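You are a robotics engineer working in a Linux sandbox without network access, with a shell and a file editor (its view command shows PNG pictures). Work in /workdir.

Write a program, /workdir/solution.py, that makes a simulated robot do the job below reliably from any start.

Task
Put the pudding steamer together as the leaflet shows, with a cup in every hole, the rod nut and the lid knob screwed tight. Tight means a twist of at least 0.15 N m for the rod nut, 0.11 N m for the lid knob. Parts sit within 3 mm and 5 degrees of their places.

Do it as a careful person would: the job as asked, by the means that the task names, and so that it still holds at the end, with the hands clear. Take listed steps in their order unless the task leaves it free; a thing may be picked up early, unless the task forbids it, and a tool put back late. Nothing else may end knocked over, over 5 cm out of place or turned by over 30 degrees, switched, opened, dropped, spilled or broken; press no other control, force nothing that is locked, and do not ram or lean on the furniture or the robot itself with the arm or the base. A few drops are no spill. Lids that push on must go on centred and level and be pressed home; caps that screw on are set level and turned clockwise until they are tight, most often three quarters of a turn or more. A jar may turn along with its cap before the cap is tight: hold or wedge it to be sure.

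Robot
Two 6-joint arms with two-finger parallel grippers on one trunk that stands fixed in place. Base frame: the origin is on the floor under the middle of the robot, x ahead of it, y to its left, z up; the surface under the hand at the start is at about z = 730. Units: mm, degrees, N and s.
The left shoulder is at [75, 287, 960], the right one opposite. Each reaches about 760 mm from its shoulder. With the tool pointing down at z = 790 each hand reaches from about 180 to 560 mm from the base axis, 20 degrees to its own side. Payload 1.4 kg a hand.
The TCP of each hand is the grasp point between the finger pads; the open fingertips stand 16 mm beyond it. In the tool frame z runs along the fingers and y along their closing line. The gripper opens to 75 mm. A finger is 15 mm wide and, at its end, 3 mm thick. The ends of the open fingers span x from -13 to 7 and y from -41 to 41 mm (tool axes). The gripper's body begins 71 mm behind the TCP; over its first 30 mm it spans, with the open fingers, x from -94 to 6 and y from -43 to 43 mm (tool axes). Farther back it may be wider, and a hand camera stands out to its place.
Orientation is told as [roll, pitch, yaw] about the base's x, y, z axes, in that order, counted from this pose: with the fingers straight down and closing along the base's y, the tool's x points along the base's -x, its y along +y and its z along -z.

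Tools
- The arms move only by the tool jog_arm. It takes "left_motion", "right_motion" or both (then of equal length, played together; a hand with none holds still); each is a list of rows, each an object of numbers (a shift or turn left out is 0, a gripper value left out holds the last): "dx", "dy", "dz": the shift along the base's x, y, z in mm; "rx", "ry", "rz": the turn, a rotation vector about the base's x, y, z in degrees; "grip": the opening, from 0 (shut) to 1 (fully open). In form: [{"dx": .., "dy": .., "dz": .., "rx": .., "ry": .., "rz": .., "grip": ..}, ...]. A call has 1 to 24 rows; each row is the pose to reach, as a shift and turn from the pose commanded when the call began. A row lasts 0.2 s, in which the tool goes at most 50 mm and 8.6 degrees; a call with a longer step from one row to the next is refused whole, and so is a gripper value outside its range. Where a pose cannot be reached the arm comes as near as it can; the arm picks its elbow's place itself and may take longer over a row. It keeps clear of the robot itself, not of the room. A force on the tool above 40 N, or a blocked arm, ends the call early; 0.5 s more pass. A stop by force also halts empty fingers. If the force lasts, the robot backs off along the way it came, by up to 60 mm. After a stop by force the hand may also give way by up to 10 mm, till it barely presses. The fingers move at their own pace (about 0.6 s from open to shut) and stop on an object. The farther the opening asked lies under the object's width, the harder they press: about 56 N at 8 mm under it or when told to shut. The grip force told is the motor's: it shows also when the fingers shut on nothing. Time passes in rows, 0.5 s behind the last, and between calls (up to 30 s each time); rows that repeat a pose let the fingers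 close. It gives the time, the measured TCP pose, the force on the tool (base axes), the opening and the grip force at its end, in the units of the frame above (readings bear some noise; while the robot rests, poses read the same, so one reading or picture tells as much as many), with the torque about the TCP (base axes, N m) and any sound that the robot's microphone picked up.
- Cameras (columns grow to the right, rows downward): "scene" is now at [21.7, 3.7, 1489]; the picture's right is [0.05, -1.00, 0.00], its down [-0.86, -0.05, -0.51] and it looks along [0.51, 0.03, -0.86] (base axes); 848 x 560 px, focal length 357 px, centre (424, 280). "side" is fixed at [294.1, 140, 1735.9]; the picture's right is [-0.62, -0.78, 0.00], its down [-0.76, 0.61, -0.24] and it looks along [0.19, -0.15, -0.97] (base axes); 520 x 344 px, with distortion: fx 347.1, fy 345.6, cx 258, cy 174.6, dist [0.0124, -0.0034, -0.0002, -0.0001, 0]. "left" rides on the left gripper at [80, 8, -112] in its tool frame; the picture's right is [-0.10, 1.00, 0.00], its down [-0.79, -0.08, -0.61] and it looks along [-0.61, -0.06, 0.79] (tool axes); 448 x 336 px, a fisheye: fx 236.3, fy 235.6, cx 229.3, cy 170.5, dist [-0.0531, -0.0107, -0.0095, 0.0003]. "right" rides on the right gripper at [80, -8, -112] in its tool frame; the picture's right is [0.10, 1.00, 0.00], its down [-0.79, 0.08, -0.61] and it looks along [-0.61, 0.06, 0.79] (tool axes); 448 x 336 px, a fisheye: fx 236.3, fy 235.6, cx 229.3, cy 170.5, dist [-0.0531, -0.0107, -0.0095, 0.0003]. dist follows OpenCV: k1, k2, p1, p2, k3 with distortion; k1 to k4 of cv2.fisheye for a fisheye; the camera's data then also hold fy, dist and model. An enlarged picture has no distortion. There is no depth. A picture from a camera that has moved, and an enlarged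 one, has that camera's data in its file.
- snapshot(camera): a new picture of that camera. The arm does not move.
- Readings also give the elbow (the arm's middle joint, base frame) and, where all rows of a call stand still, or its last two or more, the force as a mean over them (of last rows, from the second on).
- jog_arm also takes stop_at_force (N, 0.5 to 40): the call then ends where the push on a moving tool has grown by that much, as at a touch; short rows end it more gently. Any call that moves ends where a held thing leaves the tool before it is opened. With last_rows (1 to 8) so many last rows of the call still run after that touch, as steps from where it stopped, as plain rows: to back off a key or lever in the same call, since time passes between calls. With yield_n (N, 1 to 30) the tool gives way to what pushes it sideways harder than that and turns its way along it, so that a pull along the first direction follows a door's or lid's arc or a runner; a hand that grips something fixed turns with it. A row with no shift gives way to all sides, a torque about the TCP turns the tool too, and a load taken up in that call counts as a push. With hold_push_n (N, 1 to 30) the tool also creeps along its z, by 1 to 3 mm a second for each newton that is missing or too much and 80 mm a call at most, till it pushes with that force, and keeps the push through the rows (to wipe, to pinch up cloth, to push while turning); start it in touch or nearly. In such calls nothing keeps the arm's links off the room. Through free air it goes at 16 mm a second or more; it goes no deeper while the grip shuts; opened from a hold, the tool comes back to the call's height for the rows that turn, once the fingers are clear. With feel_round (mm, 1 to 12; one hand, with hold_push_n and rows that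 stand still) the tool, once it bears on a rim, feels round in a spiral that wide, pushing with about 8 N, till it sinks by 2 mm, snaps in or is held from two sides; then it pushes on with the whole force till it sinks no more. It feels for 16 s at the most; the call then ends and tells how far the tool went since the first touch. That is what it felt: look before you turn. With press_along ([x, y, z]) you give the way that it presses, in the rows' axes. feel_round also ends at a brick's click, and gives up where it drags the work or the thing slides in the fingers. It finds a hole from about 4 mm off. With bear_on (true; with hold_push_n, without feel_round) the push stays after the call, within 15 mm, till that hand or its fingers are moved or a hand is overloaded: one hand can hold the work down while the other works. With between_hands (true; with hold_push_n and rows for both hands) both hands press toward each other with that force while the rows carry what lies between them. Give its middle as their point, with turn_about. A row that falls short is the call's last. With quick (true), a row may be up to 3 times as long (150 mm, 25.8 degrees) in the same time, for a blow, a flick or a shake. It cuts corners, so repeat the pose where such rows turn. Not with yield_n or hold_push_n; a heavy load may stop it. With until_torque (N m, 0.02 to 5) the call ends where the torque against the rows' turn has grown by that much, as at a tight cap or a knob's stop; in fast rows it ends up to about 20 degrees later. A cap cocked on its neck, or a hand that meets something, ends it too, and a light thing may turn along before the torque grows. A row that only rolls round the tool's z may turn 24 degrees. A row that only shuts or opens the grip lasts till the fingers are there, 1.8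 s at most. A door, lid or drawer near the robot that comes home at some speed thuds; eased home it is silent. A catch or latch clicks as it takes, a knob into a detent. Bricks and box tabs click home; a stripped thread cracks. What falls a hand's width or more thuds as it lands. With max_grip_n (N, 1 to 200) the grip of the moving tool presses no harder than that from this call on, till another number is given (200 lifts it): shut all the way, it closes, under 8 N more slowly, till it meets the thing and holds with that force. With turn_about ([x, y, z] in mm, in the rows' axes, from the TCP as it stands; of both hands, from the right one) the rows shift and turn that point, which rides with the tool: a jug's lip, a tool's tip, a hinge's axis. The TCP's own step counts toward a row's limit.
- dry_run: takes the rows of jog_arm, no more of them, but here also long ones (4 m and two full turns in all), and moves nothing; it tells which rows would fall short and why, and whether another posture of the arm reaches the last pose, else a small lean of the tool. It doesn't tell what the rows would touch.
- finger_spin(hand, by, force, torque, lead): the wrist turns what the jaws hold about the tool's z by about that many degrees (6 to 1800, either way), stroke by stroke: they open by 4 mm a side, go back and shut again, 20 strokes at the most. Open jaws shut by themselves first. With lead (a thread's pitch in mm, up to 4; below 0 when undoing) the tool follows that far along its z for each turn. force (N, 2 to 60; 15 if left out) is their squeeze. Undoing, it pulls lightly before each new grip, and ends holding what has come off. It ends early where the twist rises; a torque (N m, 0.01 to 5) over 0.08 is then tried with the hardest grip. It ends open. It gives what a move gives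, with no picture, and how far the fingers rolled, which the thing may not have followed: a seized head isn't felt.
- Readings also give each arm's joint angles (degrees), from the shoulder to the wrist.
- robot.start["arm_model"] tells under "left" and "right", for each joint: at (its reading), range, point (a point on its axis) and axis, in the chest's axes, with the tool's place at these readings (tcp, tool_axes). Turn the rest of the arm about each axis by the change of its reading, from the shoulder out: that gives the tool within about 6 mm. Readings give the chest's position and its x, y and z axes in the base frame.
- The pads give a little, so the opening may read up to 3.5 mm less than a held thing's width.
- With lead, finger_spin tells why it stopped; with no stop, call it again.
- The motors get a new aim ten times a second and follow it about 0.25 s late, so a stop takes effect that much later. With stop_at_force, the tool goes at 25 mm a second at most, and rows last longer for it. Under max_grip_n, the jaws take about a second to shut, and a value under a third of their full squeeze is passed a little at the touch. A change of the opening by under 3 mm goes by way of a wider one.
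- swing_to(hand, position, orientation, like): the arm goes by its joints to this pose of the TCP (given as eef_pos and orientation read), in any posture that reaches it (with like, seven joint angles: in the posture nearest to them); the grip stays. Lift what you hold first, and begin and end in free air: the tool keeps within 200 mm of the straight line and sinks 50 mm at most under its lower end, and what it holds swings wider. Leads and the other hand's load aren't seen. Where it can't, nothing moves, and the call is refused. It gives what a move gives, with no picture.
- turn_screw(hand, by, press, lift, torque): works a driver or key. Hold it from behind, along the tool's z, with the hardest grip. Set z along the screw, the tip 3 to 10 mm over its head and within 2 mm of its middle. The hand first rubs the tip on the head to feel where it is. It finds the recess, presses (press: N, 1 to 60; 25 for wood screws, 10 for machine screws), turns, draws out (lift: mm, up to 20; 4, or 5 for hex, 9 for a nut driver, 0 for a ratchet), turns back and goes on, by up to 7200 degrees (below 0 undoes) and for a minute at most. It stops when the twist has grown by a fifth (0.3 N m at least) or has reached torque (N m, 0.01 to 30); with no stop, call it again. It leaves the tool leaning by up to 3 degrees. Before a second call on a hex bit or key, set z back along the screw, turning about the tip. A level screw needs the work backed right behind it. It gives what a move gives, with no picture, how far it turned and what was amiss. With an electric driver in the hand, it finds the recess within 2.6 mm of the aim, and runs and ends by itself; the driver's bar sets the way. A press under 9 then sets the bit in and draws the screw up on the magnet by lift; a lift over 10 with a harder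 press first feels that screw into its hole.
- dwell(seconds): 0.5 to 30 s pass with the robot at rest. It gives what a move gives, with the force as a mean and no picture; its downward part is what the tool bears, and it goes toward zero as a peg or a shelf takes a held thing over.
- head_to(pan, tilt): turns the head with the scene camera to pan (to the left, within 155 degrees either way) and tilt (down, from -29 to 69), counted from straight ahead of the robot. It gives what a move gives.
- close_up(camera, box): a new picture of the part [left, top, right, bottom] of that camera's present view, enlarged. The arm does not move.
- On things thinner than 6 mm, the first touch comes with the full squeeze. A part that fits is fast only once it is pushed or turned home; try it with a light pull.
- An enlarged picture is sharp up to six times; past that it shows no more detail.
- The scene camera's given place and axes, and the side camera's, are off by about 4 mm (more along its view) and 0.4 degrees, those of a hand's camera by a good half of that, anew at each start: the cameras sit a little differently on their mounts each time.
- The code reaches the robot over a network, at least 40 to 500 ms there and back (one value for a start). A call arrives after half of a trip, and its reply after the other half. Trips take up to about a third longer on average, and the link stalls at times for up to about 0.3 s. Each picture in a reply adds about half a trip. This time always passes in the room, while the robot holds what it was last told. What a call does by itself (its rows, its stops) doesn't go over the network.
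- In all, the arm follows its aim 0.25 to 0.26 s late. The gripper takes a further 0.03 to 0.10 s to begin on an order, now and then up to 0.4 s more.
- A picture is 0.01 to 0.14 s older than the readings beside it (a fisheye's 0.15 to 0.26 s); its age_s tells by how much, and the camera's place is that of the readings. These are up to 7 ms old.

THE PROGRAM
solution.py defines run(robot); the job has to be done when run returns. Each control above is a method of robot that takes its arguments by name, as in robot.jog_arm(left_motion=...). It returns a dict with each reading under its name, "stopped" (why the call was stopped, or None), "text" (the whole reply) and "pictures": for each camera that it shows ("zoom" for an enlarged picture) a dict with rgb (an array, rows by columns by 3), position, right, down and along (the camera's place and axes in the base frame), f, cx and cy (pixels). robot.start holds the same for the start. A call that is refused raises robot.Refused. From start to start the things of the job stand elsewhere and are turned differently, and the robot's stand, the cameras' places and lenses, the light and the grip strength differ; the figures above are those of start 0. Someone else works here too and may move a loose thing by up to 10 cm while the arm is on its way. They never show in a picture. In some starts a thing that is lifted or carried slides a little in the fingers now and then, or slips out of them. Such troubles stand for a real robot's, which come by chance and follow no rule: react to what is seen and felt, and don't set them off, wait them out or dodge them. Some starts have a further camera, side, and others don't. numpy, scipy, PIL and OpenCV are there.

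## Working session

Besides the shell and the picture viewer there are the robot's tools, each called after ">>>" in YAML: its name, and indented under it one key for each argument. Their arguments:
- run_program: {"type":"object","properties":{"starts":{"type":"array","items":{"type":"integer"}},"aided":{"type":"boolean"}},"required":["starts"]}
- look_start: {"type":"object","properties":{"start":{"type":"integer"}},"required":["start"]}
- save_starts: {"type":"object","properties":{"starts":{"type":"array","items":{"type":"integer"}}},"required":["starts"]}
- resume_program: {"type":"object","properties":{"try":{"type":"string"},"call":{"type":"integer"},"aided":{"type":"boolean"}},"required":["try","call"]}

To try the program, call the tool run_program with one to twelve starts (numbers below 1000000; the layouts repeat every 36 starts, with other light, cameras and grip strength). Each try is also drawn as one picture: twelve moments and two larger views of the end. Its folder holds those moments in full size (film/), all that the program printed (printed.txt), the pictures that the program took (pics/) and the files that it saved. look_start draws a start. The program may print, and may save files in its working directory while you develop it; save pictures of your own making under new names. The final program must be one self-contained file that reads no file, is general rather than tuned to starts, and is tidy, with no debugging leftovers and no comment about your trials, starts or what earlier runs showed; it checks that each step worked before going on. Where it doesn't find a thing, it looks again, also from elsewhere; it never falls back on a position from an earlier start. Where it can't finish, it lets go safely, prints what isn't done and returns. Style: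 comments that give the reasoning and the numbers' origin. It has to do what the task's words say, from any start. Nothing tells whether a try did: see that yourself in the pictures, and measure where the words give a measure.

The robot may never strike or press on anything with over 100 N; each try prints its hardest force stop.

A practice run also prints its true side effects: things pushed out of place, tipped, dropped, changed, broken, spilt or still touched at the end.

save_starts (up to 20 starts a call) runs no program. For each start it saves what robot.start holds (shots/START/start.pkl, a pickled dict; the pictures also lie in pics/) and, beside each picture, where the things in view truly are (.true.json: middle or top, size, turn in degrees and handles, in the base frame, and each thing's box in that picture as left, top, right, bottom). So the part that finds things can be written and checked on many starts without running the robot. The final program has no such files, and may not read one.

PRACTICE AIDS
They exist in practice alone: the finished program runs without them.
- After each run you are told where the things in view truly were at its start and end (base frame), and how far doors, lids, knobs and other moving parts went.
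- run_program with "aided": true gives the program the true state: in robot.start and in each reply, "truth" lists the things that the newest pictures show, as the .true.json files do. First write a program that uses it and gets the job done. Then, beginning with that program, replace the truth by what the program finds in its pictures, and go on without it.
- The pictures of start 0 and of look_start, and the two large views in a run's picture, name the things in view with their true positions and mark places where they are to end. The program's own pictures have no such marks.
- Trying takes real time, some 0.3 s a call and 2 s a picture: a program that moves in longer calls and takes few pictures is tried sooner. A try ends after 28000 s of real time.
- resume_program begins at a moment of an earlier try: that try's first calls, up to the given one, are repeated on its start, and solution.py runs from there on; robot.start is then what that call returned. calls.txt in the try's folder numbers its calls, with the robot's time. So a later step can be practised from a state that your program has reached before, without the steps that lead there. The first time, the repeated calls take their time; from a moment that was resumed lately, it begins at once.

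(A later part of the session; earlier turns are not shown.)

```bash
cd /workdir; ls; wc -l src/*.py dev/*.py; cat src/s1_geometry.py src/s2_parts.py
```

```text
dev
pics
runs
shots
solution.py
src
start0
   115 src/s1_geometry.py
   239 src/s2_parts.py
   226 src/s3_vision.py
   241 src/s4_arm.py
   229 src/s5_survey.py
   150 src/s6_scene.py
   233 src/s7_planner.py
   379 src/s8_hands.py
    67 src/s9_job.py
    18 dev/a.py
    62 dev/aid.py
    18 dev/b.py
    49 dev/ba.py
    84 dev/base.py
    58 dev/dims.py
    41 dev/err0.py
    18 dev/err1.py
    20 dev/err2.py
    10 dev/err3.py
    21 dev/exp_nut1.py
    17 dev/exp_nut2.py
    93 dev/fit0.py
    24 dev/fit1.py
    21 dev/geo1.py
    38 dev/kin.py
    38 dev/lib.py
    16 dev/lidfit.py
    23 dev/lidfit2.py
    12 dev/mont.py
    14 dev/odd.py
     6 dev/off.py
    32 dev/plan.py
    17 dev/range.py
     8 dev/refit.py
     9 dev/stiff.py
    28 dev/sv.py
    10 dev/t1.py
    25 dev/t10.py
    11 dev/t11.py
    11 dev/t12.py
    15 dev/t13.py
    17 dev/t2.py
    18 dev/t3.py
    36 dev/t4.py
    26 dev/t5.py
    19 dev/t6.py
    32 dev/t7.py
    13 dev/t8.py
    20 dev/t9.py
     6 dev/tr6.py
  2933 total
import heapq
import itertools
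from collections import namedtuple

import cv2
import numpy as np

# ======================================================================================
# Geometry. Poses are 4 x 4 matrices; lengths are in mm and angles in degrees.
# ======================================================================================

UP = np.array([0.0, 0.0, 1.0])
DOWN = np.diag([-1.0, 1.0, -1.0])  # the tool's axes at orientation [0, 0, 0]
RANDOM = np.random.default_rng(0)


class Trouble(Exception):
    """A step did not work; the message says what was seen or felt."""


def turn(vector):
    """Rotation matrix of a rotation vector."""
    return cv2.Rodrigues(np.radians(np.asarray(vector, float)))[0]


def turn_of(matrix):
    """Rotation vector of a rotation matrix."""
    return np.degrees(cv2.Rodrigues(np.ascontiguousarray(matrix))[0].ravel())


def rx(angle):
    return turn([angle, 0, 0])


def ry(angle):
    return turn([0, angle, 0])


def rz(angle):
    return turn([0, 0, angle])


def pose(rotation=np.eye(3), place=(0, 0, 0)):
    result = np.eye(4)
    result[:3, :3], result[:3, 3] = rotation, place
    return result


def inverse(frame):
    return pose(frame[:3, :3].T, -frame[:3, :3].T @ frame[:3, 3])


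def carry(frame, points):
    """Points given in a frame, told in that frame's parent."""
    return np.asarray(points, float) @ frame[:3, :3].T + frame[:3, 3]


def shifted(frame, shift):
    return pose(frame[:3, :3], frame[:3, 3] + shift)


def turned(frame, rotation, pivot):
    return pose(rotation @ frame[:3, :3], rotation @ (frame[:3, 3] - pivot) + pivot)


def nudged(frame, step, pivot=None):
    """A pose after a step of three shifts and three turns, the turns about the pivot."""
    return shifted(turned(frame, turn(step[3:]), frame[:3, 3] if pivot is None else pivot), step[:3])


def step_between(start, end):
    return np.r_[end[:3, 3] - start[:3, 3], turn_of(end[:3, :3] @ start[:3, :3].T)]


def length(vector):
    return float(np.linalg.norm(vector))


def unit(vectors):
    return vectors / (np.linalg.norm(vectors, axis=-1, keepdims=True) + 1e-12)


def heading(vector):
    return float(np.degrees(np.arctan2(vector[1], vector[0])))


def toward(angle):
    """The level unit vector with this heading."""
    return rz(angle)[:, 0]


def wrap(angle, period=360.0):
    return (angle + period / 2) % period - period / 2


def level_distance(start, end):
    return length((end - start)[:2])


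def lean_of(frame):
    """The angle between a pose's z axis and the vertical."""
    return float(np.degrees(np.arccos(np.clip(frame[2, 2], -1, 1))))


def swing(start, end):
    """The shortest rotation that takes one unit vector to another."""
    axis = np.cross(start, end)
    return turn(unit(axis) * np.degrees(np.arctan2(length(axis), start @ end)))


def tool_axes(yaw, pitch):
    """The tool's axes with the closing line level and the fingers pitched forward from straight down."""
    return rz(yaw) @ ry(-pitch) @ DOWN


# ======================================================================================
# The steamer's parts. Each is a solid of revolution with its origin in the middle of its
# underside; the sizes were measured on the parts in enlarged pictures.
# ======================================================================================

TABLE = 730.0  # the height of the surface, as given
BOARD_THICKNESS = 12.0
BOARD_HALF = np.array([170.0, 319.5])

# Columns of an edge point: where it is, the way its edge runs, the way into the face it bounds,
# a point just off the surface for testing sight, whether that face is the brighter side (+1),
# the darker (-1) or either (0), and by how many mm the drawing may be off.
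PLACE, TANGENT, INWARD, PROBE, SHADE, SLACK = slice(0, 3), slice(3, 6), slice(6, 9), slice(9, 12), 12, 13


def edge_rows(place, tangent, inward, probe, shade, slack):
    columns = np.broadcast_arrays(place, tangent, inward, place + probe)
    return np.c_[np.hstack(columns), np.tile([shade, slack], (len(place), 1))]


def ring(radius, height, kind, shade=0, slack=0.1, centre=(0, 0)):
    """A circular edge: round a face that looks up ("top"), a hole in one ("hole"), or a wall's lower end ("foot")."""
    angles = np.linspace(0, 2 * np.pi, int(np.clip(10 * np.sqrt(radius) - 8, 6, 80)), endpoint=False)
    out = np.stack([np.cos(angles), np.sin(angles), 0 * angles], 1)
    inward, probe = {"top": (-out, 0.5 * UP), "hole": (out, 0.5 * UP), "foot": (UP, 0.5 * out)}[kind]
    return edge_rows([*centre, height] + radius * out, np.cross(UP, out), inward, probe, shade, slack)


def line(start, end, inward, shade=0, slack=0.1, spacing=3.0):
    start, end = np.array(start, float), np.array(end, float)
    count = max(2, int(length(end - start) / spacing))
    places = start + (np.arange(count)[:, None] + 0.5) / count * (end - start)
    return edge_rows(places, unit(end - start), inward, 0.5 * UP - 0.5 * np.array(inward), shade, slack)


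def rectangle(near, far, half_width, height, **style):
    """The outline of a level face that runs along x."""
    corners = np.array([[near, -half_width, height], [far, -half_width, height],
                        [far, half_width, height], [near, half_width, height]])
    return np.concatenate([line(a, b, np.cross(UP, unit(b - a)), **style)
                           for a, b in zip(corners, np.roll(corners, -1, 0))])


class Shape:
    """A turned shape: its outline as (radius, height), its edges, and walls whose contours show.
    Upright posts, each as (x, y, radius, height), stand for what is not round."""

    def __init__(self, outline, edges, walls=(), holes=(), dome=(), feet=(), posts=()):
        self.outline, self.edges = np.array(outline, float), np.concatenate(edges)
        self.walls, self.holes, self.dome, self.posts = walls, holes, np.array(dome, float), posts
        self.radius, self.height = self.outline.max(0)
        self.skin = np.concatenate([ring(*corner, "top")[:, PLACE] for corner in outline] + [np.reshape(feet, (-1, 3))])
        # A map, in mm by radius and height, of the distance to the shape with all under it filled in.
        solid = np.zeros((200, 150), np.uint8)
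        for (r0, z0), (r1, z1) in zip(self.outline, self.outline[1:]):
            cv2.fillPoly(solid, [np.int32(np.round([(r0, 50), (r0, z0 + 50), (r1, z1 + 50), (r1, 50)]))], 1)
        self.distances = cv2.distanceTransform(1 - solid, cv2.DIST_L2, 5) - cv2.distanceTransform(solid, cv2.DIST_L2, 5)

    def distance(self, points):
        """How far points (in the shape's axes) are from it; below zero inside, and true up to 50 mm."""
        radius, height = np.hypot(points[:, 0], points[:, 1]), points[:, 2]
        result = self.distances[np.clip(height + 50.5, 0, 199).astype(int), np.clip(radius + 0.5, 0, 149).astype(int)]
        for x, y, size, top in self.posts:
            result = np.minimum(result, np.maximum(np.hypot(points[:, 0] - x, points[:, 1] - y) - size, height - top))
        return result

    def edges_from(self, frame, eye):
        """All edge points, with the contours as they run when seen from the eye."""
        rows = [self.edges]
        local = carry(inverse(frame), eye)
        for (r0, z0), (r1, z1), shade, slack in self.walls:
            taper = (r1 - r0) / (z1 - z0)
            cosine = (r0 + taper * (local[2] - z0)) / (length(local[:2]) + 1e-9)
            if abs(cosine) < 1:
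                for side in (-1, 1):
                    out = toward(heading(local) + side * np.degrees(np.arccos(cosine)))
                    rows.append(line(r0 * out + z0 * UP, r1 * out + z1 * UP, -out, shade, slack, 2.5))
        for below, corner, above in zip(self.dome, self.dome[1:], self.dome[2:]):
            # A dome's contour runs where the slope below a corner and the slope above it face different ways.
            points = ring(*corner, "top", 0, 0.4)
            out, sight = -points[:, INWARD], local - points[:, PLACE]
            facing = [(out * sight).sum(1) * dz - sight[:, 2] * dr > 0 for dr, dz in (corner - below, above - corner)]
            points[:, INWARD] -= UP
            points[:, PROBE] += 0.5 * out
            rows.append(points[facing[0] != facing[1]])
        rows = np.concatenate(rows)
        axes = frame[:3, :3].T
        return np.c_[carry(frame, rows[:, PLACE]), rows[:, TANGENT] @ axes, rows[:, INWARD] @ axes,
                     carry(frame, rows[:, PROBE]), rows[:, SHADE:]]

    def hides(self, points, eye):
        """Whether the shape stands between each point and the eye (both in its own axes)."""
        rays, middle = eye - points, UP * self.height / 2 - points
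        share = np.clip((rays * middle).sum(1) / (rays ** 2).sum(1), 0, 1)
        near = np.linalg.norm(middle - share[:, None] * rays, axis=1) < np.hypot(self.radius, self.height / 2)
        result = np.zeros(len(points), bool)
        if not near.any():
            return result
        (x, y, z), (dx, dy, dz) = points[near].T[:, :, None], rays[near].T[:, :, None]
        (r0, z0), (r1, z1) = self.outline[:-1].T, self.outline[1:].T
        level = z0 == z1
        taper = (r1 - r0) / np.where(level, 1, z1 - z0)
        radius, growth = r0 + taper * (z - z0), taper * dz
        a, b, c = dx * dx + dy * dy - growth ** 2, x * dx + y * dy - radius * growth, x * x + y * y - radius ** 2
        with np.errstate(invalid="ignore", divide="ignore"):
            for sign in (-1, 1):
                t = np.where(level, (z0 - z) / dz, (-b + sign * np.sqrt(b * b - a * c)) / a)
                hit_x, hit_y, hit_z = x + t * dx, y + t * dy, z + t * dz
                reach = np.hypot(hit_x, hit_y)
                hit = (t > 0) & (t < 1) & np.where(level, (reach - r0) * (reach - r1) < 0, (hit_z - z0) * (hit_z - z1) < 0)
                for hole_x, hole_y in self.holes:
                    hit &= np.hypot(hit_x - hole_x, hit_y - hole_y) > HOLE_RADIUS
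                result[near] |= hit.any(1)
        return result


class Board(Shape):
    """The board that the parts are laid out on; its origin is in the middle of its top."""

    def hides(self, points, eye):
        crossing = points + (eye - points) * (points[:, 2:] / (points[:, 2:] - eye[2]))
        return (points[:, 2] < 0) & (abs(crossing[:, :2]) < BOARD_HALF).all(1)


HOLE_RADIUS = 21.8
HOLES = [41.0 * toward(angle)[:2] for angle in (0, 120, 240)]
STEAM_HOLES = [radius * toward(angle + side)[:2] for angle in (60, 180, 300)
               for radius, side in ((30, 0), (44, 0), (58, 0), (56, 14), (56, -14))]
DOME = [(75.9, 1), (74.2, 58.9), (71.1, 65.1), (64.3, 69.8), (55.6, 74.6), (42, 80.3), (22, 85.3), (3, 87.8)]


def plate_edges(height):
    return ([ring(69, height, "top", 1)] + [ring(HOLE_RADIUS, height, "hole", 1, centre=hole) for hole in HOLES]
            + [ring(2, height, "hole", 1, 0.2, hole) for hole in STEAM_HOLES])


def bore_edges(height):
    """The mouth of the tube or of the flat tier's hub: a bright face, a chamfer and the dark bore."""
    return [ring(8, height, "top", 1), ring(5.6, height, "hole", 1, 0.15), ring(4.4, height - 1.3, "hole", 1, 0.15)]


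SHAPES = {
    "board": Board([(0, 0)], [rectangle(-BOARD_HALF[0], BOARD_HALF[0], BOARD_HALF[1], 0, slack=1.0, spacing=15)],
                   posts=[(-110, y, 5, 12) for y in (-142, -202)]),
    "pan": Shape([(0, 0), (72, 0), (74, 32), (80, 34), (81, 45.3), (79, 45.3), (78, 34), (72, 34), (71, 2), (0, 2)],
                 [ring(81, 45.3, "top", 1, 0.3)] + [rectangle(*ends, 19.5, 29.5, slack=0.8) for ends in ((-103, -60), (60, 103))],
                 posts=[(x, y, 11, 30) for x in (-94, -80, 80, 94) for y in (-10, 10)]),
    "footed tier": Shape([(0, 23.7), (69, 23.7), (69, 25.7), (4, 25.7), (4, 92), (3, 93.4), (0, 93.4)],
                         plate_edges(25.7) + [ring(3, 93.4, "top", 1)], [((4, 28), (4, 91), 0, 0.1)], HOLES,
                         feet=[51 * toward(angle) for angle in (60, 180, 300)]),
    "flat tier": Shape([(4.4, 0), (69, 0), (69, 2.2), (8, 2.2), (8, 16), (5.6, 16), (4.4, 14.7), (4.4, 0)],
                       plate_edges(2.2) + bore_edges(16), [((8, 3), (8, 16), 0, 0.1)], HOLES),
    "cup": Shape([(0, 0), (16.6, 0), (21.2, 19.8), (24.7, 20), (24.7, 30), (25.5, 31.3), (23.9, 31.3), (23.9, 21), (20.4, 21),
                  (15.6, 1), (0, 1)],
                 [ring(25.6, 31.3, "top", 1, 0.2), ring(20.4, 21, "hole", 0, 0.2), ring(15.4, 1, "top", 0, 0.3),
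                  ring(24.7, 20, "foot", 0, 0.4), ring(16.6, 0, "foot", 0, 0.4)],
                 [((16.6, 0), (21.2, 19.8), 0, 0.4), ((24.7, 20), (24.7, 30), 0, 0.4)]),
    "tube": Shape([(4.4, 0), (8, 0), (8, 40), (5.6, 40), (4.4, 38.7), (4.4, 0)],
                  bore_edges(40) + [ring(8, 0, "foot")], [((8, 1), (8, 39), 0, 0.1)]),
    "nut": Shape([(4.1, 0), (9, 0), (9, 5), (12.4, 5), (12.4, 17), (11.5, 17.7), (4.1, 17.7), (4.1, 0)],
                 [ring(12.3, 17.2, "top", 1, 0.4), ring(4.1, 17.7, "hole", 1), ring(12.4, 5, "foot", 0, 0.4),
                  ring(9, 0, "foot", 0, 0.2)], [((12.5, 5), (12.5, 17), 0, 0.3), ((9, 0), (9, 5), 0, 0.2)]),
    # The lid's wall mirrors what is round it, so its edges there count for little.
    "lid": Shape(DOME + [(3, 96.8), (1.7, 98), (0, 98)], [ring(75.9, 1, "foot", 0, 2), ring(3, 87.8, "foot", 0, 0.2), ring(1.7, 98, "top")],
                 [(*DOME[:2], 0, 2), ((3, 88), (3, 96.8), 0, 0.1)], dome=DOME),
    "knob": Shape([(0, 0), (10.8, 0), (10.8, 12), (16, 14), (16, 24.2), (13.1, 27.2), (0, 27.2)],
                  [ring(13.1, 27.2, "top"), ring(16, 24.2, "top"), ring(16, 14, "foot", 0, 0.3),
                   ring(10.8, 0, "foot", 0, 0.3)], [((16, 14), (16, 24), 0, 0.1), ((10.8, 0), (10.8, 12), 0, 0.2)]),
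}


class Gripper:
    """The gripper at one opening, in the tool's axes. A finger is a three-cornered plate: its edge on the
    camera's side is straight, its end 10 mm wide and 3 mm thick, and its far edge slants back at 45 degrees."""

    def __init__(self, opening):
        self.half = opening / 2

    @staticmethod
    def thickness(depth):
        return np.interp(depth, [-50, -10, 16], [24, 7.7, 2.9])

    def edges_from(self, frame, eye):
        """The fingers' outline as the hand's camera sees it; this is only used in the tool's axes."""
        rows = []
        for side in (-1, 1):
            tip, knee, root = ([5.5, side * (self.half + self.thickness(z)), z] for z in (16, -10, -30))
            across = np.array([0, side, 0])
            rows += [line(tip, knee, -across, -1, 0.2, 1.5), line(knee, root, -across, -1, 0.3, 1.5),
                     line([5.5, side * self.half, 16], tip, -UP, -1, 0.1, 0.5),
                     line([-4.5, side * self.half, 16], [-40, side * self.half, -20], across, -1, 0.3)]
        return np.concatenate(rows)

    def hides(self, points, eye):
        """Whether a finger or the body, each grown by 1.5 mm, stands between each point and the eye."""
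        blocks = [[((1, 0, 0), 7), ((0, 0, 1), 17.5), ((-1, 0, 1.1), 24), ((0, -side, 0), 1.5 - self.half),
                   ((0, side, 0.3), self.half + 9.2), ((0, 0, -1), 70)] for side in (-1, 1)]
        blocks.append([((1, 0, 0), 9), ((-1, 0, 0), 96), ((0, 1, 0), 65), ((0, -1, 0), 65), ((0, 0, 1), -56), ((0, 0, -1), 200)])
        result = np.zeros(len(points), bool)
        for block in blocks:
            normals, limits = (np.array(column, float) for column in zip(*block))
            rate = (eye - points) @ normals.T + 1e-9
            crossing = (limits - points @ normals.T) / rate
            result |= np.where(rate < 0, crossing, 0).max(1).clip(0) < np.where(rate > 0, crossing, 1).min(1).clip(None, 1)
        return result

    def points(self):
        """Points on the fingers, the body and the camera, for keeping clear of things."""
        rim = [(5.5, z) for z in range(16, -57, -8)] + [(-4.5 - s, 16 - s) for s in range(0, 45, 5)] + [(-64, -38), (-80, -48)]
        fingers = [(x, side * (self.half + outer * self.thickness(z)), z) for x, z in rim for side in (-1, 1) for outer in (0, 1)]
        body = itertools.product((-94, -70, -45, -20, 6), (-50, -25, 0, 25, 50), (-58, -100))
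        camera = itertools.product((65, 82, 99), (-22, 0, 22), (-100, -118, -136))
        return np.array(fingers + list(body) + list(camera), float)


KNOWN = np.array([0.4, 0.4, 0.2, 0.15, 0.15, 0.3])  # the doubt in the pose of a part at rest that has been seen well


class Body:
    """Anything with a pose; a part also has a name and a shape."""

    def __init__(self, frame, name=None, shape=None):
        self.pose, self.name, self.shape = frame, name, shape or SHAPES.get(name)
        self.doubt = KNOWN  # standard deviations of the pose: three shifts and three turns, in the base's axes

    def place(self, height=0.0):
        """The point on its axis at this height."""
        return carry(self.pose, height * UP)

    def middle(self):
        return self.place(self.shape.height / 2)

    def skin(self):
        return carry(self.pose, self.shape.skin)

    def distance(self, points):
        return self.shape.distance(carry(inverse(self.pose), points)).min()
```

```bash
cd /workdir; cat src/s3_vision.py src/s4_arm.py
```

```text
# ======================================================================================
# Seeing. Everything is measured in one way: the edges of known shapes are drawn into a
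# picture, and the poses that are free are changed till they lie on the picture's edges.
# ======================================================================================

class Picture:
    """One picture with its lens, and its edges at several scales."""

    def __init__(self, data):
        self.rgb = np.asarray(data["rgb"])
        self.height, self.width = self.rgb.shape[:2]
        self.focal = np.array([data["f"], data.get("fy", data["f"])], float)
        self.centre = np.array([data["cx"], data["cy"]], float) - 0.5  # told from a pixel's corner
        self.fisheye = data["dist"] if data.get("model") == "fisheye" else None
        left, _, right = np.linalg.svd(np.array([data["right"], data["down"], data["along"]]).T)
        self.pose = pose(left @ right, data["position"])
        # Brightness, and blue against red: the hue tells steel from the board and from wood
        # even where they are equally bright. Red and green weigh most, as the board is blue.
        red, green, blue = np.moveaxis(self.rgb.astype(np.float32), 2, 0)
        self.tones = np.dstack([0.5 * red + 0.4 * green + 0.1 * blue, 0.9 * (blue - red)])
        self.slopes = self.slopes_of(self.tones, 0.8)
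        self.fields = {}

    @staticmethod
    def slopes_of(tones, blur):
        smooth = cv2.GaussianBlur(tones, (0, 0), blur)
        return np.dstack([cv2.Scharr(smooth, cv2.CV_32F, 1, 0), cv2.Scharr(smooth, cv2.CV_32F, 0, 1)]) / 32

    def field(self, level):
        """Edge directions at 1 / 2^level of the size: two channels unsigned, two signed."""
        if level not in self.fields:
            tones = self.tones
            for _ in range(level):
                tones = cv2.pyrDown(tones)
            slopes = self.slopes_of(tones, 0.7)
            across, along = slopes[..., :2], slopes[..., 2:]
            power = (slopes ** 2).sum(2) + 4.0 ** 2  # grain gives slopes of up to about 4 levels a pixel
            field = np.dstack([(across ** 2 - along ** 2).sum(2) / power, 2 * (across * along).sum(2) / power,
                               across[..., 0] / np.sqrt(power), along[..., 0] / np.sqrt(power)])
            self.fields[level] = cv2.GaussianBlur(field, (0, 0), 0.8)
        return self.fields[level]

    def project(self, points):
        """Pixels of points given in the camera's axes; those out of the lens's field land far outside."""
        flat, depth = points[..., :2], points[..., 2:]
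        if self.fisheye is None:
            return np.where(depth > 5, self.centre + self.focal * flat / np.maximum(depth, 5), -1e4)
        radius = np.linalg.norm(flat, axis=-1, keepdims=True) + 1e-9
        angle = np.arctan2(radius, depth)
        bent = angle * (1 + sum(k * angle ** (2 * i + 2) for i, k in enumerate(self.fisheye)))
        return np.where(angle < 1.0, self.centre + self.focal * flat * bent / radius, -1e4)  # black from 1.03 rad on

    def inside(self, pixels, margin=3):
        return ((pixels > margin) & (pixels < [self.width - 1 - margin, self.height - 1 - margin])).all(-1)


def sample(image, pixels):
    """Values of an image at a two-dimensional array of pixels."""
    return cv2.remap(image, pixels.astype(np.float32), None, cv2.INTER_LINEAR, borderMode=cv2.BORDER_CONSTANT)


class Freedom:
    """How some bodies may have moved together: each column of the basis is one standard deviation."""

    def __init__(self, bodies, basis, pivot=None):
        self.bodies = bodies
        self.pivot = bodies[0].pose[:3, 3].copy() if pivot is None else pivot
        basis = np.asarray(basis, float)
        self.basis = np.diag(basis)[:, basis > 0] if basis.ndim == 1 else basis


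class Fit:
    """The poses that make the drawn edges of some parts meet the edges in pictures from one camera.
    Screens only hide things. Minor freedoms are too small to be searched; they only take up small errors."""

    def __init__(self, pictures, camera, parts, freedoms, screens=(), minor=()):
        self.pictures, self.camera, self.parts, self.screens = pictures, camera, list(parts), list(screens)
        self.freedoms, self.major = list(freedoms) + list(minor), len(freedoms)
        self.columns = np.cumsum([0] + [freedom.basis.shape[1] for freedom in self.freedoms])
        self.state = np.zeros(self.columns[-1])  # in standard deviations
        self.spread = np.eye(len(self.state))
        self.views = []

    def pose_of(self, body, minor=True):
        result = body.pose
        for index in reversed(range(len(self.freedoms) if minor else self.major)):
            freedom, state = self.freedoms[index], self.state[self.columns[index]:self.columns[index + 1]]
            if body in freedom.bodies:
                result = nudged(result, freedom.basis @ state, freedom.pivot)
        return result

    def draw(self):
        """Find the edge points in sight, their pixels, and how these move with the state."""
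        camera = self.pose_of(self.camera)
        eye, to_camera = camera[:3, 3], inverse(camera)
        poses = {body: self.pose_of(body) for body in self.parts + self.screens}
        edges = [part.shape.edges_from(poses[part], eye) for part in self.parts]
        owner = np.repeat(np.arange(len(edges)), [len(rows) for rows in edges])
        edges = np.concatenate(edges)
        wanted = np.any([picture.inside(picture.project(carry(to_camera, edges[:, PLACE])))
                         for picture in self.pictures], axis=0)
        for body, frame in poses.items():
            if body in self.parts and isinstance(body.shape, Gripper):
                continue  # only its outline is drawn
            back = inverse(frame)
            wanted[wanted] = ~body.shape.hides(carry(back, edges[wanted, PROBE]), carry(back, eye))
        edges, owner = edges[wanted], owner[wanted]
        motion = np.zeros((len(edges), 3, len(self.state)))
        for freedom, first, last in zip(self.freedoms, self.columns, self.columns[1:]):
            share = np.array([float(part in freedom.bodies) - (self.camera in freedom.bodies) for part in self.parts])
            lever = (edges[:, PLACE] - freedom.pivot)[:, :, None]
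            swept = np.cross(np.radians(freedom.basis[3:])[None], lever, axis=1)
            motion[:, :, first:last] = share[owner, None, None] * (freedom.basis[:3] + swept)
        self.views = []
        for picture in self.pictures:
            pixels = picture.project(carry(to_camera, edges[:, PLACE]))
            seen = picture.inside(pixels)
            rows, pixels = edges[seen], pixels[seen]
            lens = np.stack([picture.project(carry(to_camera, rows[:, PLACE] + 0.01 * axis)) - pixels
                             for axis in np.eye(3)], axis=2) / 0.01
            normal = unit(np.einsum("nij,nj->ni", lens, rows[:, TANGENT])) @ [[0, 1], [-1, 0]]
            normal *= np.where(np.einsum("ni,nij,nj->n", normal, lens, rows[:, INWARD]) < 0, -1, 1)[:, None]
            self.views.append(dict(picture=picture, pixels=pixels, normal=normal, owner=owner[seen],
                                   motion=lens @ motion[seen], edges=rows,
                                   noise=np.hypot(0.3, rows[:, SLACK] * np.linalg.norm(lens, axis=(1, 2)) / 1.4)))

    def score(self, steps, blur, shading=1.0):
        """How well edges of the right direction and shading lie under the drawn ones, for each trial step."""
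        total, count = np.zeros(len(steps)), 0
        for view in self.views:
            if not len(view["pixels"]):
                continue
            every = slice(None, None, 1 + len(view["pixels"]) // 250)
            zoom = view["picture"].focal[0] / min(picture.focal[0] for picture in self.pictures)
            level = int(np.clip(np.round(np.log2(blur * zoom)), 0, 4))
            pixels = view["pixels"][every] + np.einsum("nij,kj->kni", view["motion"][every], steps, optimize=True)
            x, y = view["normal"][every].T
            shade = shading * view["edges"][every, SHADE]
            wanted = np.stack([x * x - y * y, 2 * x * y, shade * x, shade * y], 1).astype(np.float32)
            total += sample(view["picture"].field(level), pixels / 2 ** level).reshape(len(steps), -1) @ wanted.ravel()
            count += len(wanted)
        return total / max(count, 1)

    def search(self):
        """Try random states from the whole doubt, then ever nearer round the best, on ever finer edges."""
        self.draw()
        widest = min(picture.focal[0] for picture in self.pictures)
        rows = np.concatenate([np.einsum("ni,nij->nj", view["normal"], view["motion"])
                               * widest / view["picture"].focal[0] for view in self.views])
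        if len(rows) < 8:
            return self
        rows[:, self.columns[self.major]:] = 0
        power, ways = np.linalg.eigh(rows.T @ rows / len(rows))
        power, ways = power[-self.columns[self.major]:], ways[:, -self.columns[self.major]:]
        effect = np.sqrt(np.maximum(power, 1e-9))  # pixels for one standard deviation along each way
        finest = widest / max(picture.focal[0] for picture in self.pictures)
        blur, seeds, width = max(effect.max() / 4, finest), np.zeros((1, len(effect))), 1.3 * np.ones(len(effect))
        tries = int(np.clip(150 * np.prod(np.maximum(effect / blur, 1)), 200, 5000))
        while True:
            steps = seeds[:, None] + RANDOM.normal(size=(len(seeds), tries, len(effect))) * width * (effect > blur / 3)
            steps[:, 0] = seeds
            steps = steps.reshape(-1, len(effect))
            merit = self.score(steps @ ways.T, blur) - 0.004 * ((self.state + steps @ ways.T) ** 2).sum(1)
            order = np.argsort(-merit)
            kept = [order[0]]
            for index in order[1:300]:
                if len(kept) < 8 and np.linalg.norm((steps[kept] - steps[index]) * effect, axis=1).min() > 1.5 * blur:
                    kept.append(index)
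            if blur < 0.75 * finest:
                break
            seeds, tries, width, blur = steps[kept], 120, np.minimum(0.7, 0.6 * blur / effect), blur * 0.6
        self.state = self.state + ways @ steps[order[0]]
        return self

    @staticmethod
    def match(view, reach):
        """Distance along each normal to the likeliest edge within reach, and that edge's strength."""
        offsets = np.linspace(-1, 1, 25) * reach[:, None]
        slopes = sample(view["picture"].slopes, view["pixels"][:, None] + offsets[..., None] * view["normal"][:, None])
        x, y = view["normal"].T[:, :, None, None]
        across, along = slopes[..., :2] * x + slopes[..., 2:] * y, slopes[..., 2:] * x - slopes[..., :2] * y
        strength = np.linalg.norm(across, axis=2)
        merit = np.sqrt(np.maximum(strength - np.linalg.norm(along, axis=2), 0))
        merit *= np.where(across[..., 0] * view["edges"][:, SHADE, None] < 0, 0.4, 1.0)
        merit *= np.exp(-(offsets / reach[:, None]) ** 2)
        peak = (strength[:, 1:-1] >= strength[:, :-2]) & (strength[:, 1:-1] > strength[:, 2:])
        best, each = (merit[:, 1:-1] * peak).argmax(1) + 1, np.arange(len(reach))
        before, at, after = (strength[each, best + k] for k in (-1, 0, 1))
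        fine = np.clip(0.5 * (before - after) / (before - 2 * at + after - 1e-9), -1, 1) * reach / 12
        found = peak[each, best - 1] & (at > 1.5 * np.linalg.norm(along[each, best], axis=1))
        return offsets[each, best] + fine, at * found

    def refine(self, reaches=(5, 3.5, 2.5, 2, 2)):
        """Least squares on the distances to the nearest edges; those far off count for little."""
        for reach in reaches:
            self.draw()
            self.views = [view for view in self.views if len(view["pixels"])]
            if not self.views:
                break
            for view in self.views:
                view["gap"], view["strength"] = self.match(view, reach + 1.5 * view["noise"])
                view["rows"] = np.einsum("ni,nij->nj", view["normal"], view["motion"])
            rows, gap, noise, strength, owner = (np.concatenate([view[key] for view in self.views])
                                                 for key in ("rows", "gap", "noise", "strength", "owner"))
            # A part's errors go together, so however many points it has, they count as 30 at most.
            trust = strength ** 2 / (strength ** 2 + 5.0 ** 2)
            trust *= np.minimum(1, 30 / (np.bincount(owner, trust) + 1e-9))[owner] / noise ** 2
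            step = np.zeros(len(self.state))
            for tolerance in (0.6 * reach, 0.4 * reach, 0.25 * reach, 0.2 * reach):
                weight = trust / (1 + ((gap - rows @ step) / (tolerance + 1.5 * noise)) ** 2) ** 2
                self.spread = np.linalg.inv(rows.T @ (rows * weight[:, None]) + np.eye(len(step)))
                step = self.spread @ (rows.T @ (weight * gap) - self.state)
            self.state = self.state + step
            for view in self.views:
                view["met"] = (view["strength"] > 2.5) & (abs(view["gap"] - view["rows"] @ step) < 0.4 + 1.5 * view["noise"])
        return self

    def count(self, part):
        return sum(int((view["owner"] == self.parts.index(part)).sum()) for view in self.views)

    def support(self, part):
        """The share of a part's edge points in sight that lie on an edge of the picture."""
        met = sum(int(view["met"][view["owner"] == self.parts.index(part)].sum()) for view in self.views)
        return met / max(self.count(part), 10)


# ======================================================================================
# The arms. Their readings are off by up to 10 mm and 6 degrees, so each arm learns its own
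# errors from its camera, and all poses below are true ones unless they are called "read".
# ======================================================================================

# Joint ranges and link lengths are those of robot.start["arm_model"]; its third joint never moves.
JOINT_RANGE = np.array([[-148, 173], [-88, 118], [2, 175], [-88, 88], [2, 178], [-118, 118]], float)
UPPER_ARM, FOREARM, WRIST, HAND = 264.0, np.array([245.0, 0, 60]), 74.0, np.array([44.0, 0, 166.35])
FULL_OPENING = 75.0
FRICTION_LAG = np.array([0.12, 0.33, 0.25, 0.3, 0.28, 0.2])  # by how much each joint trails its command, as measured
STIFFNESS = np.array([1.4, 1.4, 1.4, 0.2, 0.2, 0.2])  # N m a degree, from the torque readings against that lag

# What an arm's errors are made of, each with its usual size and its spread. The load is the hand's own
# weight: it bends the joints, and lays the two last ones against one side of their play.
ERROR_GROUPS = dict(zero=([0, 0, 1, 0, 0, 0], [1.5, 1.5, 1.8, 2.2, 1.5, 2.2]), bend=([0, -0.2, 0.7, 1, 3], [0.3, 0.5, 1, 1, 3]),
                    play=([0, 0], [0.2, 0.2]), frame=([2, 0, 0, 0, -0.8, 0], [7, 7, 4, 0.4, 0.4, 0.5]),
                    tool=([0] * 6, [1.2, 1.2, 1.2, 0.3, 0.3, 0.3]), local=([0] * 6, [0.9, 0.9, 0.7, 0.2, 0.2, 0.2]))
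USUAL_ERRORS, ERROR_SPREAD = (np.concatenate(column).astype(float) for column in zip(*ERROR_GROUPS.values()))
LOCAL = slice(-6, None)  # what no joint error explains holds only near the posture in which it was seen


class Link:
    """The robot, with its newest readings."""

    def __init__(self, robot):
        self.robot, self.readings = robot, robot.start

    def call(self, control, **arguments):
        try:
            reply = getattr(self.robot, control)(**arguments)
        except self.robot.Refused as refusal:
            raise Trouble(f"{control} was refused: {refusal}") from None
        if "left_eef_pos" in reply:
            self.readings = reply
        return reply

    def snapshot(self, camera):
        return self.call("snapshot", camera=camera)["pictures"][camera]

    def close_up(self, camera, box):
        return self.call("close_up", camera=camera, box=[int(edge) for edge in box])["pictures"]["zoom"]


class Arm:
    def __init__(self, link, name):
        self.link, self.name, self.side = link, name, 1 if name == "left" else -1
        self.shoulder = np.array(link.readings["chest position"]) + [60, 300 * self.side, 0]
        self.aim = self.read()  # the pose last commanded, from which a call's rows are counted
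        self.target, self.way = self.joints(), np.zeros(6)  # the posture it was meant to give; how each joint last turned
        self.errors, self.doubt = USUAL_ERRORS.copy(), np.diag(ERROR_SPREAD ** 2)
        self.seen_at = self.joints()
        self.mount = inverse(self.aim) @ Picture(link.readings["pictures"][name]).pose  # the camera, in the tool's axes
        self.held = None  # the part in the fingers, with its pose in the tool's axes
        self.calibrated = False

    # ---- readings ----

    def reading(self, what):
        return self.link.readings[f"{self.name}_{what}"]

    def read(self):
        roll, pitch, yaw = self.reading("orientation")
        return pose(rz(yaw) @ ry(pitch) @ rx(roll) @ DOWN, self.reading("eef_pos"))

    def joints(self):
        joints = self.inverse_kinematics(self.read())
        return np.delete(self.reading("joint angles"), 2) if joints is None else joints

    def opening(self):
        return self.reading("width")

    def pose(self):
        return self.true_pose(self.joints())

    # ---- kinematics ----

    def chain(self, joints):
        """The tool's pose, and for joints 2 to 6 a point on the axis and the axis."""
        swivel = rz(-self.side * joints[0])
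        forward = swivel @ ry(joints[1:4].sum() - 180)
        second = self.shoulder + 20 * swivel[:, 0]
        elbow = second + swivel @ ry(joints[1]) @ (UPPER_ARM * UP)
        fourth = elbow + swivel @ ry(joints[1] + joints[2] - 90) @ FOREARM
        wrist = fourth - WRIST * forward[:, 2]
        axes = forward @ rx(self.side * (joints[4] - 90)) @ rz(self.side * joints[5]) @ DOWN
        return (pose(axes, wrist + axes @ HAND), np.array([second, elbow, fourth, wrist, wrist]),
                np.array([swivel[:, 1]] * 3 + [self.side * forward[:, 0], -self.side * axes[:, 2]]))

    def inverse_kinematics(self, read):
        wrist = read[:3, 3] - read[:3, :3] @ HAND - self.shoulder
        swivel = heading(wrist)
        rest = rz(-swivel) @ read[:3, :3] @ DOWN
        pitch = np.arctan2(rest[0, 2], rest[2, 2])
        out, up = length(wrist[:2]) - 20 + WRIST * np.sin(pitch), wrist[2] + WRIST * np.cos(pitch)
        forearm = length(FOREARM)
        cosine = (out ** 2 + up ** 2 - UPPER_ARM ** 2 - forearm ** 2) / (2 * UPPER_ARM * forearm)
        if abs(cosine) >= 1:
            return None
        bend = np.arccos(cosine)
        second = np.degrees(np.arctan2(out, up) - np.arctan2(forearm * np.sin(bend), UPPER_ARM + forearm * cosine))
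        third = np.degrees(bend + np.arctan2(FOREARM[2], FOREARM[0]))
        return np.array([-self.side * swivel, second, third, np.degrees(pitch) + 180 - second - third,
                         90 - self.side * np.degrees(np.arcsin(rest[1, 2])), self.side * heading(rest[1, 1::-1])])

    def true_pose(self, joints, errors=None):
        if errors is None:
            errors = self.errors.copy()
            errors[LOCAL] *= self.nearness(joints)
        zero, bend, play, frame, tool, local = np.split(errors, [6, 11, 13, 19, 25])
        read, points, axes = self.chain(joints)
        # The weights (N) of upper arm, forearm, wrist and hand are rough: only the course of the load matters.
        weights, places = np.array([10, 9, 4.5, 10]), np.r_[(points[:3] + points[1:4]) / 2, [carry(read, [-39, 0, -96])]]
        levers = places[None] - points[:, None]
        borne = weights * (np.arange(4) >= np.array([0, 1, 2, 3, 3])[:, None])
        load = (borne * (levers[..., 0] * axes[:, None, 1] - levers[..., 1] * axes[:, None, 0])).sum(1) / 1000
        bent = joints + zero + np.r_[0, bend * load] + np.r_[0, 0, 0, 0, play * np.tanh(load[3:] / [0.05, 0.01])]
        result = self.chain(bent)[0] @ pose(turn(tool[3:]), tool[:3])
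        return nudged(nudged(result, frame, np.array([450, 0, TABLE + 100])), local)

    def nearness(self, joints):
        return np.exp(-(length(joints - self.seen_at) / 35) ** 2)

    def joints_for(self, goal, margin=0.0):
        """The joint readings that put the tool truly at the goal; None if it is out of reach."""
        read = goal
        for _ in range(3):
            joints = self.inverse_kinematics(read)
            if joints is None:
                return None
            read = goal @ inverse(self.true_pose(joints)) @ read
        joints = self.inverse_kinematics(read)
        if joints is None or (abs(joints - JOINT_RANGE.mean(1)) > np.ptp(JOINT_RANGE, axis=1) / 2 - margin).any():
            return None
        # The elbow is straight at 14 degrees; near there the hand can hardly be steered.
        return joints if joints[2] > 20 + 3 * margin else None

    def reaches(self, *goals, margin=4.0):
        return all(self.joints_for(goal, margin) is not None for goal in goals)

    # ---- learning the errors ----

    def expect(self):
        """The tool's pose now, its covariance, and how it depends on the errors."""
        joints = self.joints()
        fade = np.ones(len(self.errors))
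        fade[LOCAL] = 0.9 * self.nearness(joints)
        self.errors = self.errors * fade
        self.doubt = self.doubt * np.outer(fade, fade) + np.diag((1 - fade ** 2) * ERROR_SPREAD ** 2)
        self.seen_at = joints
        now = self.true_pose(joints, self.errors)
        slopes = np.array([step_between(now, self.true_pose(joints, self.errors + 0.05 * change)) / 0.05
                           for change in np.eye(len(self.errors))]).T
        return now, slopes @ self.doubt @ slopes.T, slopes

    def learn(self, slopes, before, step, after):
        """Take in that the tool was seen a step from where it was expected, and its covariance shrank."""
        gain = self.doubt @ slopes.T @ np.linalg.inv(before)
        self.errors = self.errors + gain @ step
        self.doubt = self.doubt - gain @ (before - after) @ gain.T

    # ---- moving ----

    def give(self, joints):
        """The degrees by which each joint gives way when the tool presses down with 1 N."""
        tool, points, axes = self.chain(joints)
        return np.r_[0, -np.cross(axes, tool[:3, 3] - points)[:, 2]] / 1000 / STIFFNESS

    def send(self, aims, grip=None, **options):
        """Command these read poses, one a row, or more rows where a step is longer than a row may be."""
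        poses = []
        for start, end in zip([self.aim] + aims, aims):
            step = step_between(start, end)
            count = 1 + int(max(length(step[:3]) / 48, length(step[3:]) / 8.4))
            poses += [nudged(start, step * (k + 1) / count) for k in range(count)]
        for first in range(0, len(poses), 24):
            rows = [dict(zip(("dx", "dy", "dz", "rx", "ry", "rz"), step_between(self.aim, aim).tolist()))
                    for aim in poses[first:first + 24]]
            if grip is not None:
                rows[0]["grip"] = float(np.clip(grip / FULL_OPENING, 0, 1))
            reply = self.link.call("jog_arm", **{f"{self.name}_motion": rows}, **options)
            self.aim = poses[first + len(rows) - 1]
            why = reply["stopped"] or reply.get(f"{self.name} hand out of reach, approached as far as the arm can")
            if why:
                self.aim, self.target, self.way = self.read(), self.joints(), np.zeros(6)
                raise Trouble(f"the {self.name} arm stopped: {why}")

    def follow(self, postures, pace=35.0, grip=None, press=0.0, **options):
        """Go by the joints through these postures, at about pace mm and 7.5 degrees a row, pressing down with so many N.
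        Each joint is commanded ahead by its friction lag."""
        aims = []
        for end in postures:
            step = step_between(self.chain(self.target)[0], self.chain(end)[0])
            count = 1 + int(max(length(step[:3]) / pace, length(step[3:]) / 7.5, abs(end - self.target).max() / 9))
            self.way = np.clip(self.way + (end - self.target) / FRICTION_LAG, -1, 1)
            for joints in np.linspace(self.target, end, count + 1)[1:]:
                aims.append(self.chain(joints + self.way * FRICTION_LAG + press * self.give(joints))[0])
            self.target = end
        self.send(aims + aims[-1:], grip, **options)  # the last pose twice, to be at rest for a picture

    def postures(self, goals):
        postures = [self.joints_for(goal) for goal in goals]
        if any(joints is None for joints in postures):
            raise Trouble(f"the {self.name} arm cannot reach {np.round(goals[-1][:3, 3])}")
        return postures

    @staticmethod
    def straight(start, goal):
        step = step_between(start, goal)
        count = 1 + int(max(length(step[:3]) / 15, length(step[3:]) / 7))
        return [nudged(start, step * (k + 1) / count) for k in range(count)]

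    def slide(self, goal, pace=15.0, **options):
        """Go to the goal along a straight line."""
        self.follow(self.postures(self.straight(self.true_pose(self.target), goal)), pace, **options)

    def miss(self):
        """The step from where the tool was sent to where it is."""
        return step_between(self.chain(self.target)[0], self.read())

    def trim(self, share=1.0):
        """In free air, take the miss as a fault of the command: the weight of a load, or a call that was cut short."""
        self.aim = nudged(self.aim, share * self.miss())

    def land(self, goal, tolerance=1.5, tries=4, point=(0, 0, 0), rise=8.0):
        """Bring a point of the tool to rest at its goal in free air. Returns by how far it missed, sideways.
        Each try arrives from above, as the joints only get over their sticking with a run-up."""
        end, above = self.postures([goal, shifted(goal, rise * UP)])
        run_up = np.where(above - end < -0.1, -1, 1) * np.maximum(abs(above - end), 2.5 * FRICTION_LAG)
        for attempt in range(tries):
            self.follow([end + run_up, end + run_up, end + run_up / 2, end], 7.0)
            gap = carry(self.pose(), point) - carry(goal, point)
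            if length(gap) > (12 if attempt else 30):
                raise Trouble(f"the {self.name} hand is held up {length(gap):.0f} mm from its goal")
            if length(gap[:2]) < tolerance and abs(gap[2]) < 1 + tolerance:
                break
            self.trim(1.0 if length(gap) > 2.5 else 0.6)
        return length(gap[:2])

    def grip(self, opening, force=200.0):
        """Open or shut the fingers. The command gives up its lead, or the jolt would let the joints creep on."""
        self.send([self.chain(self.target)[0]], opening, max_grip_n=force)
```

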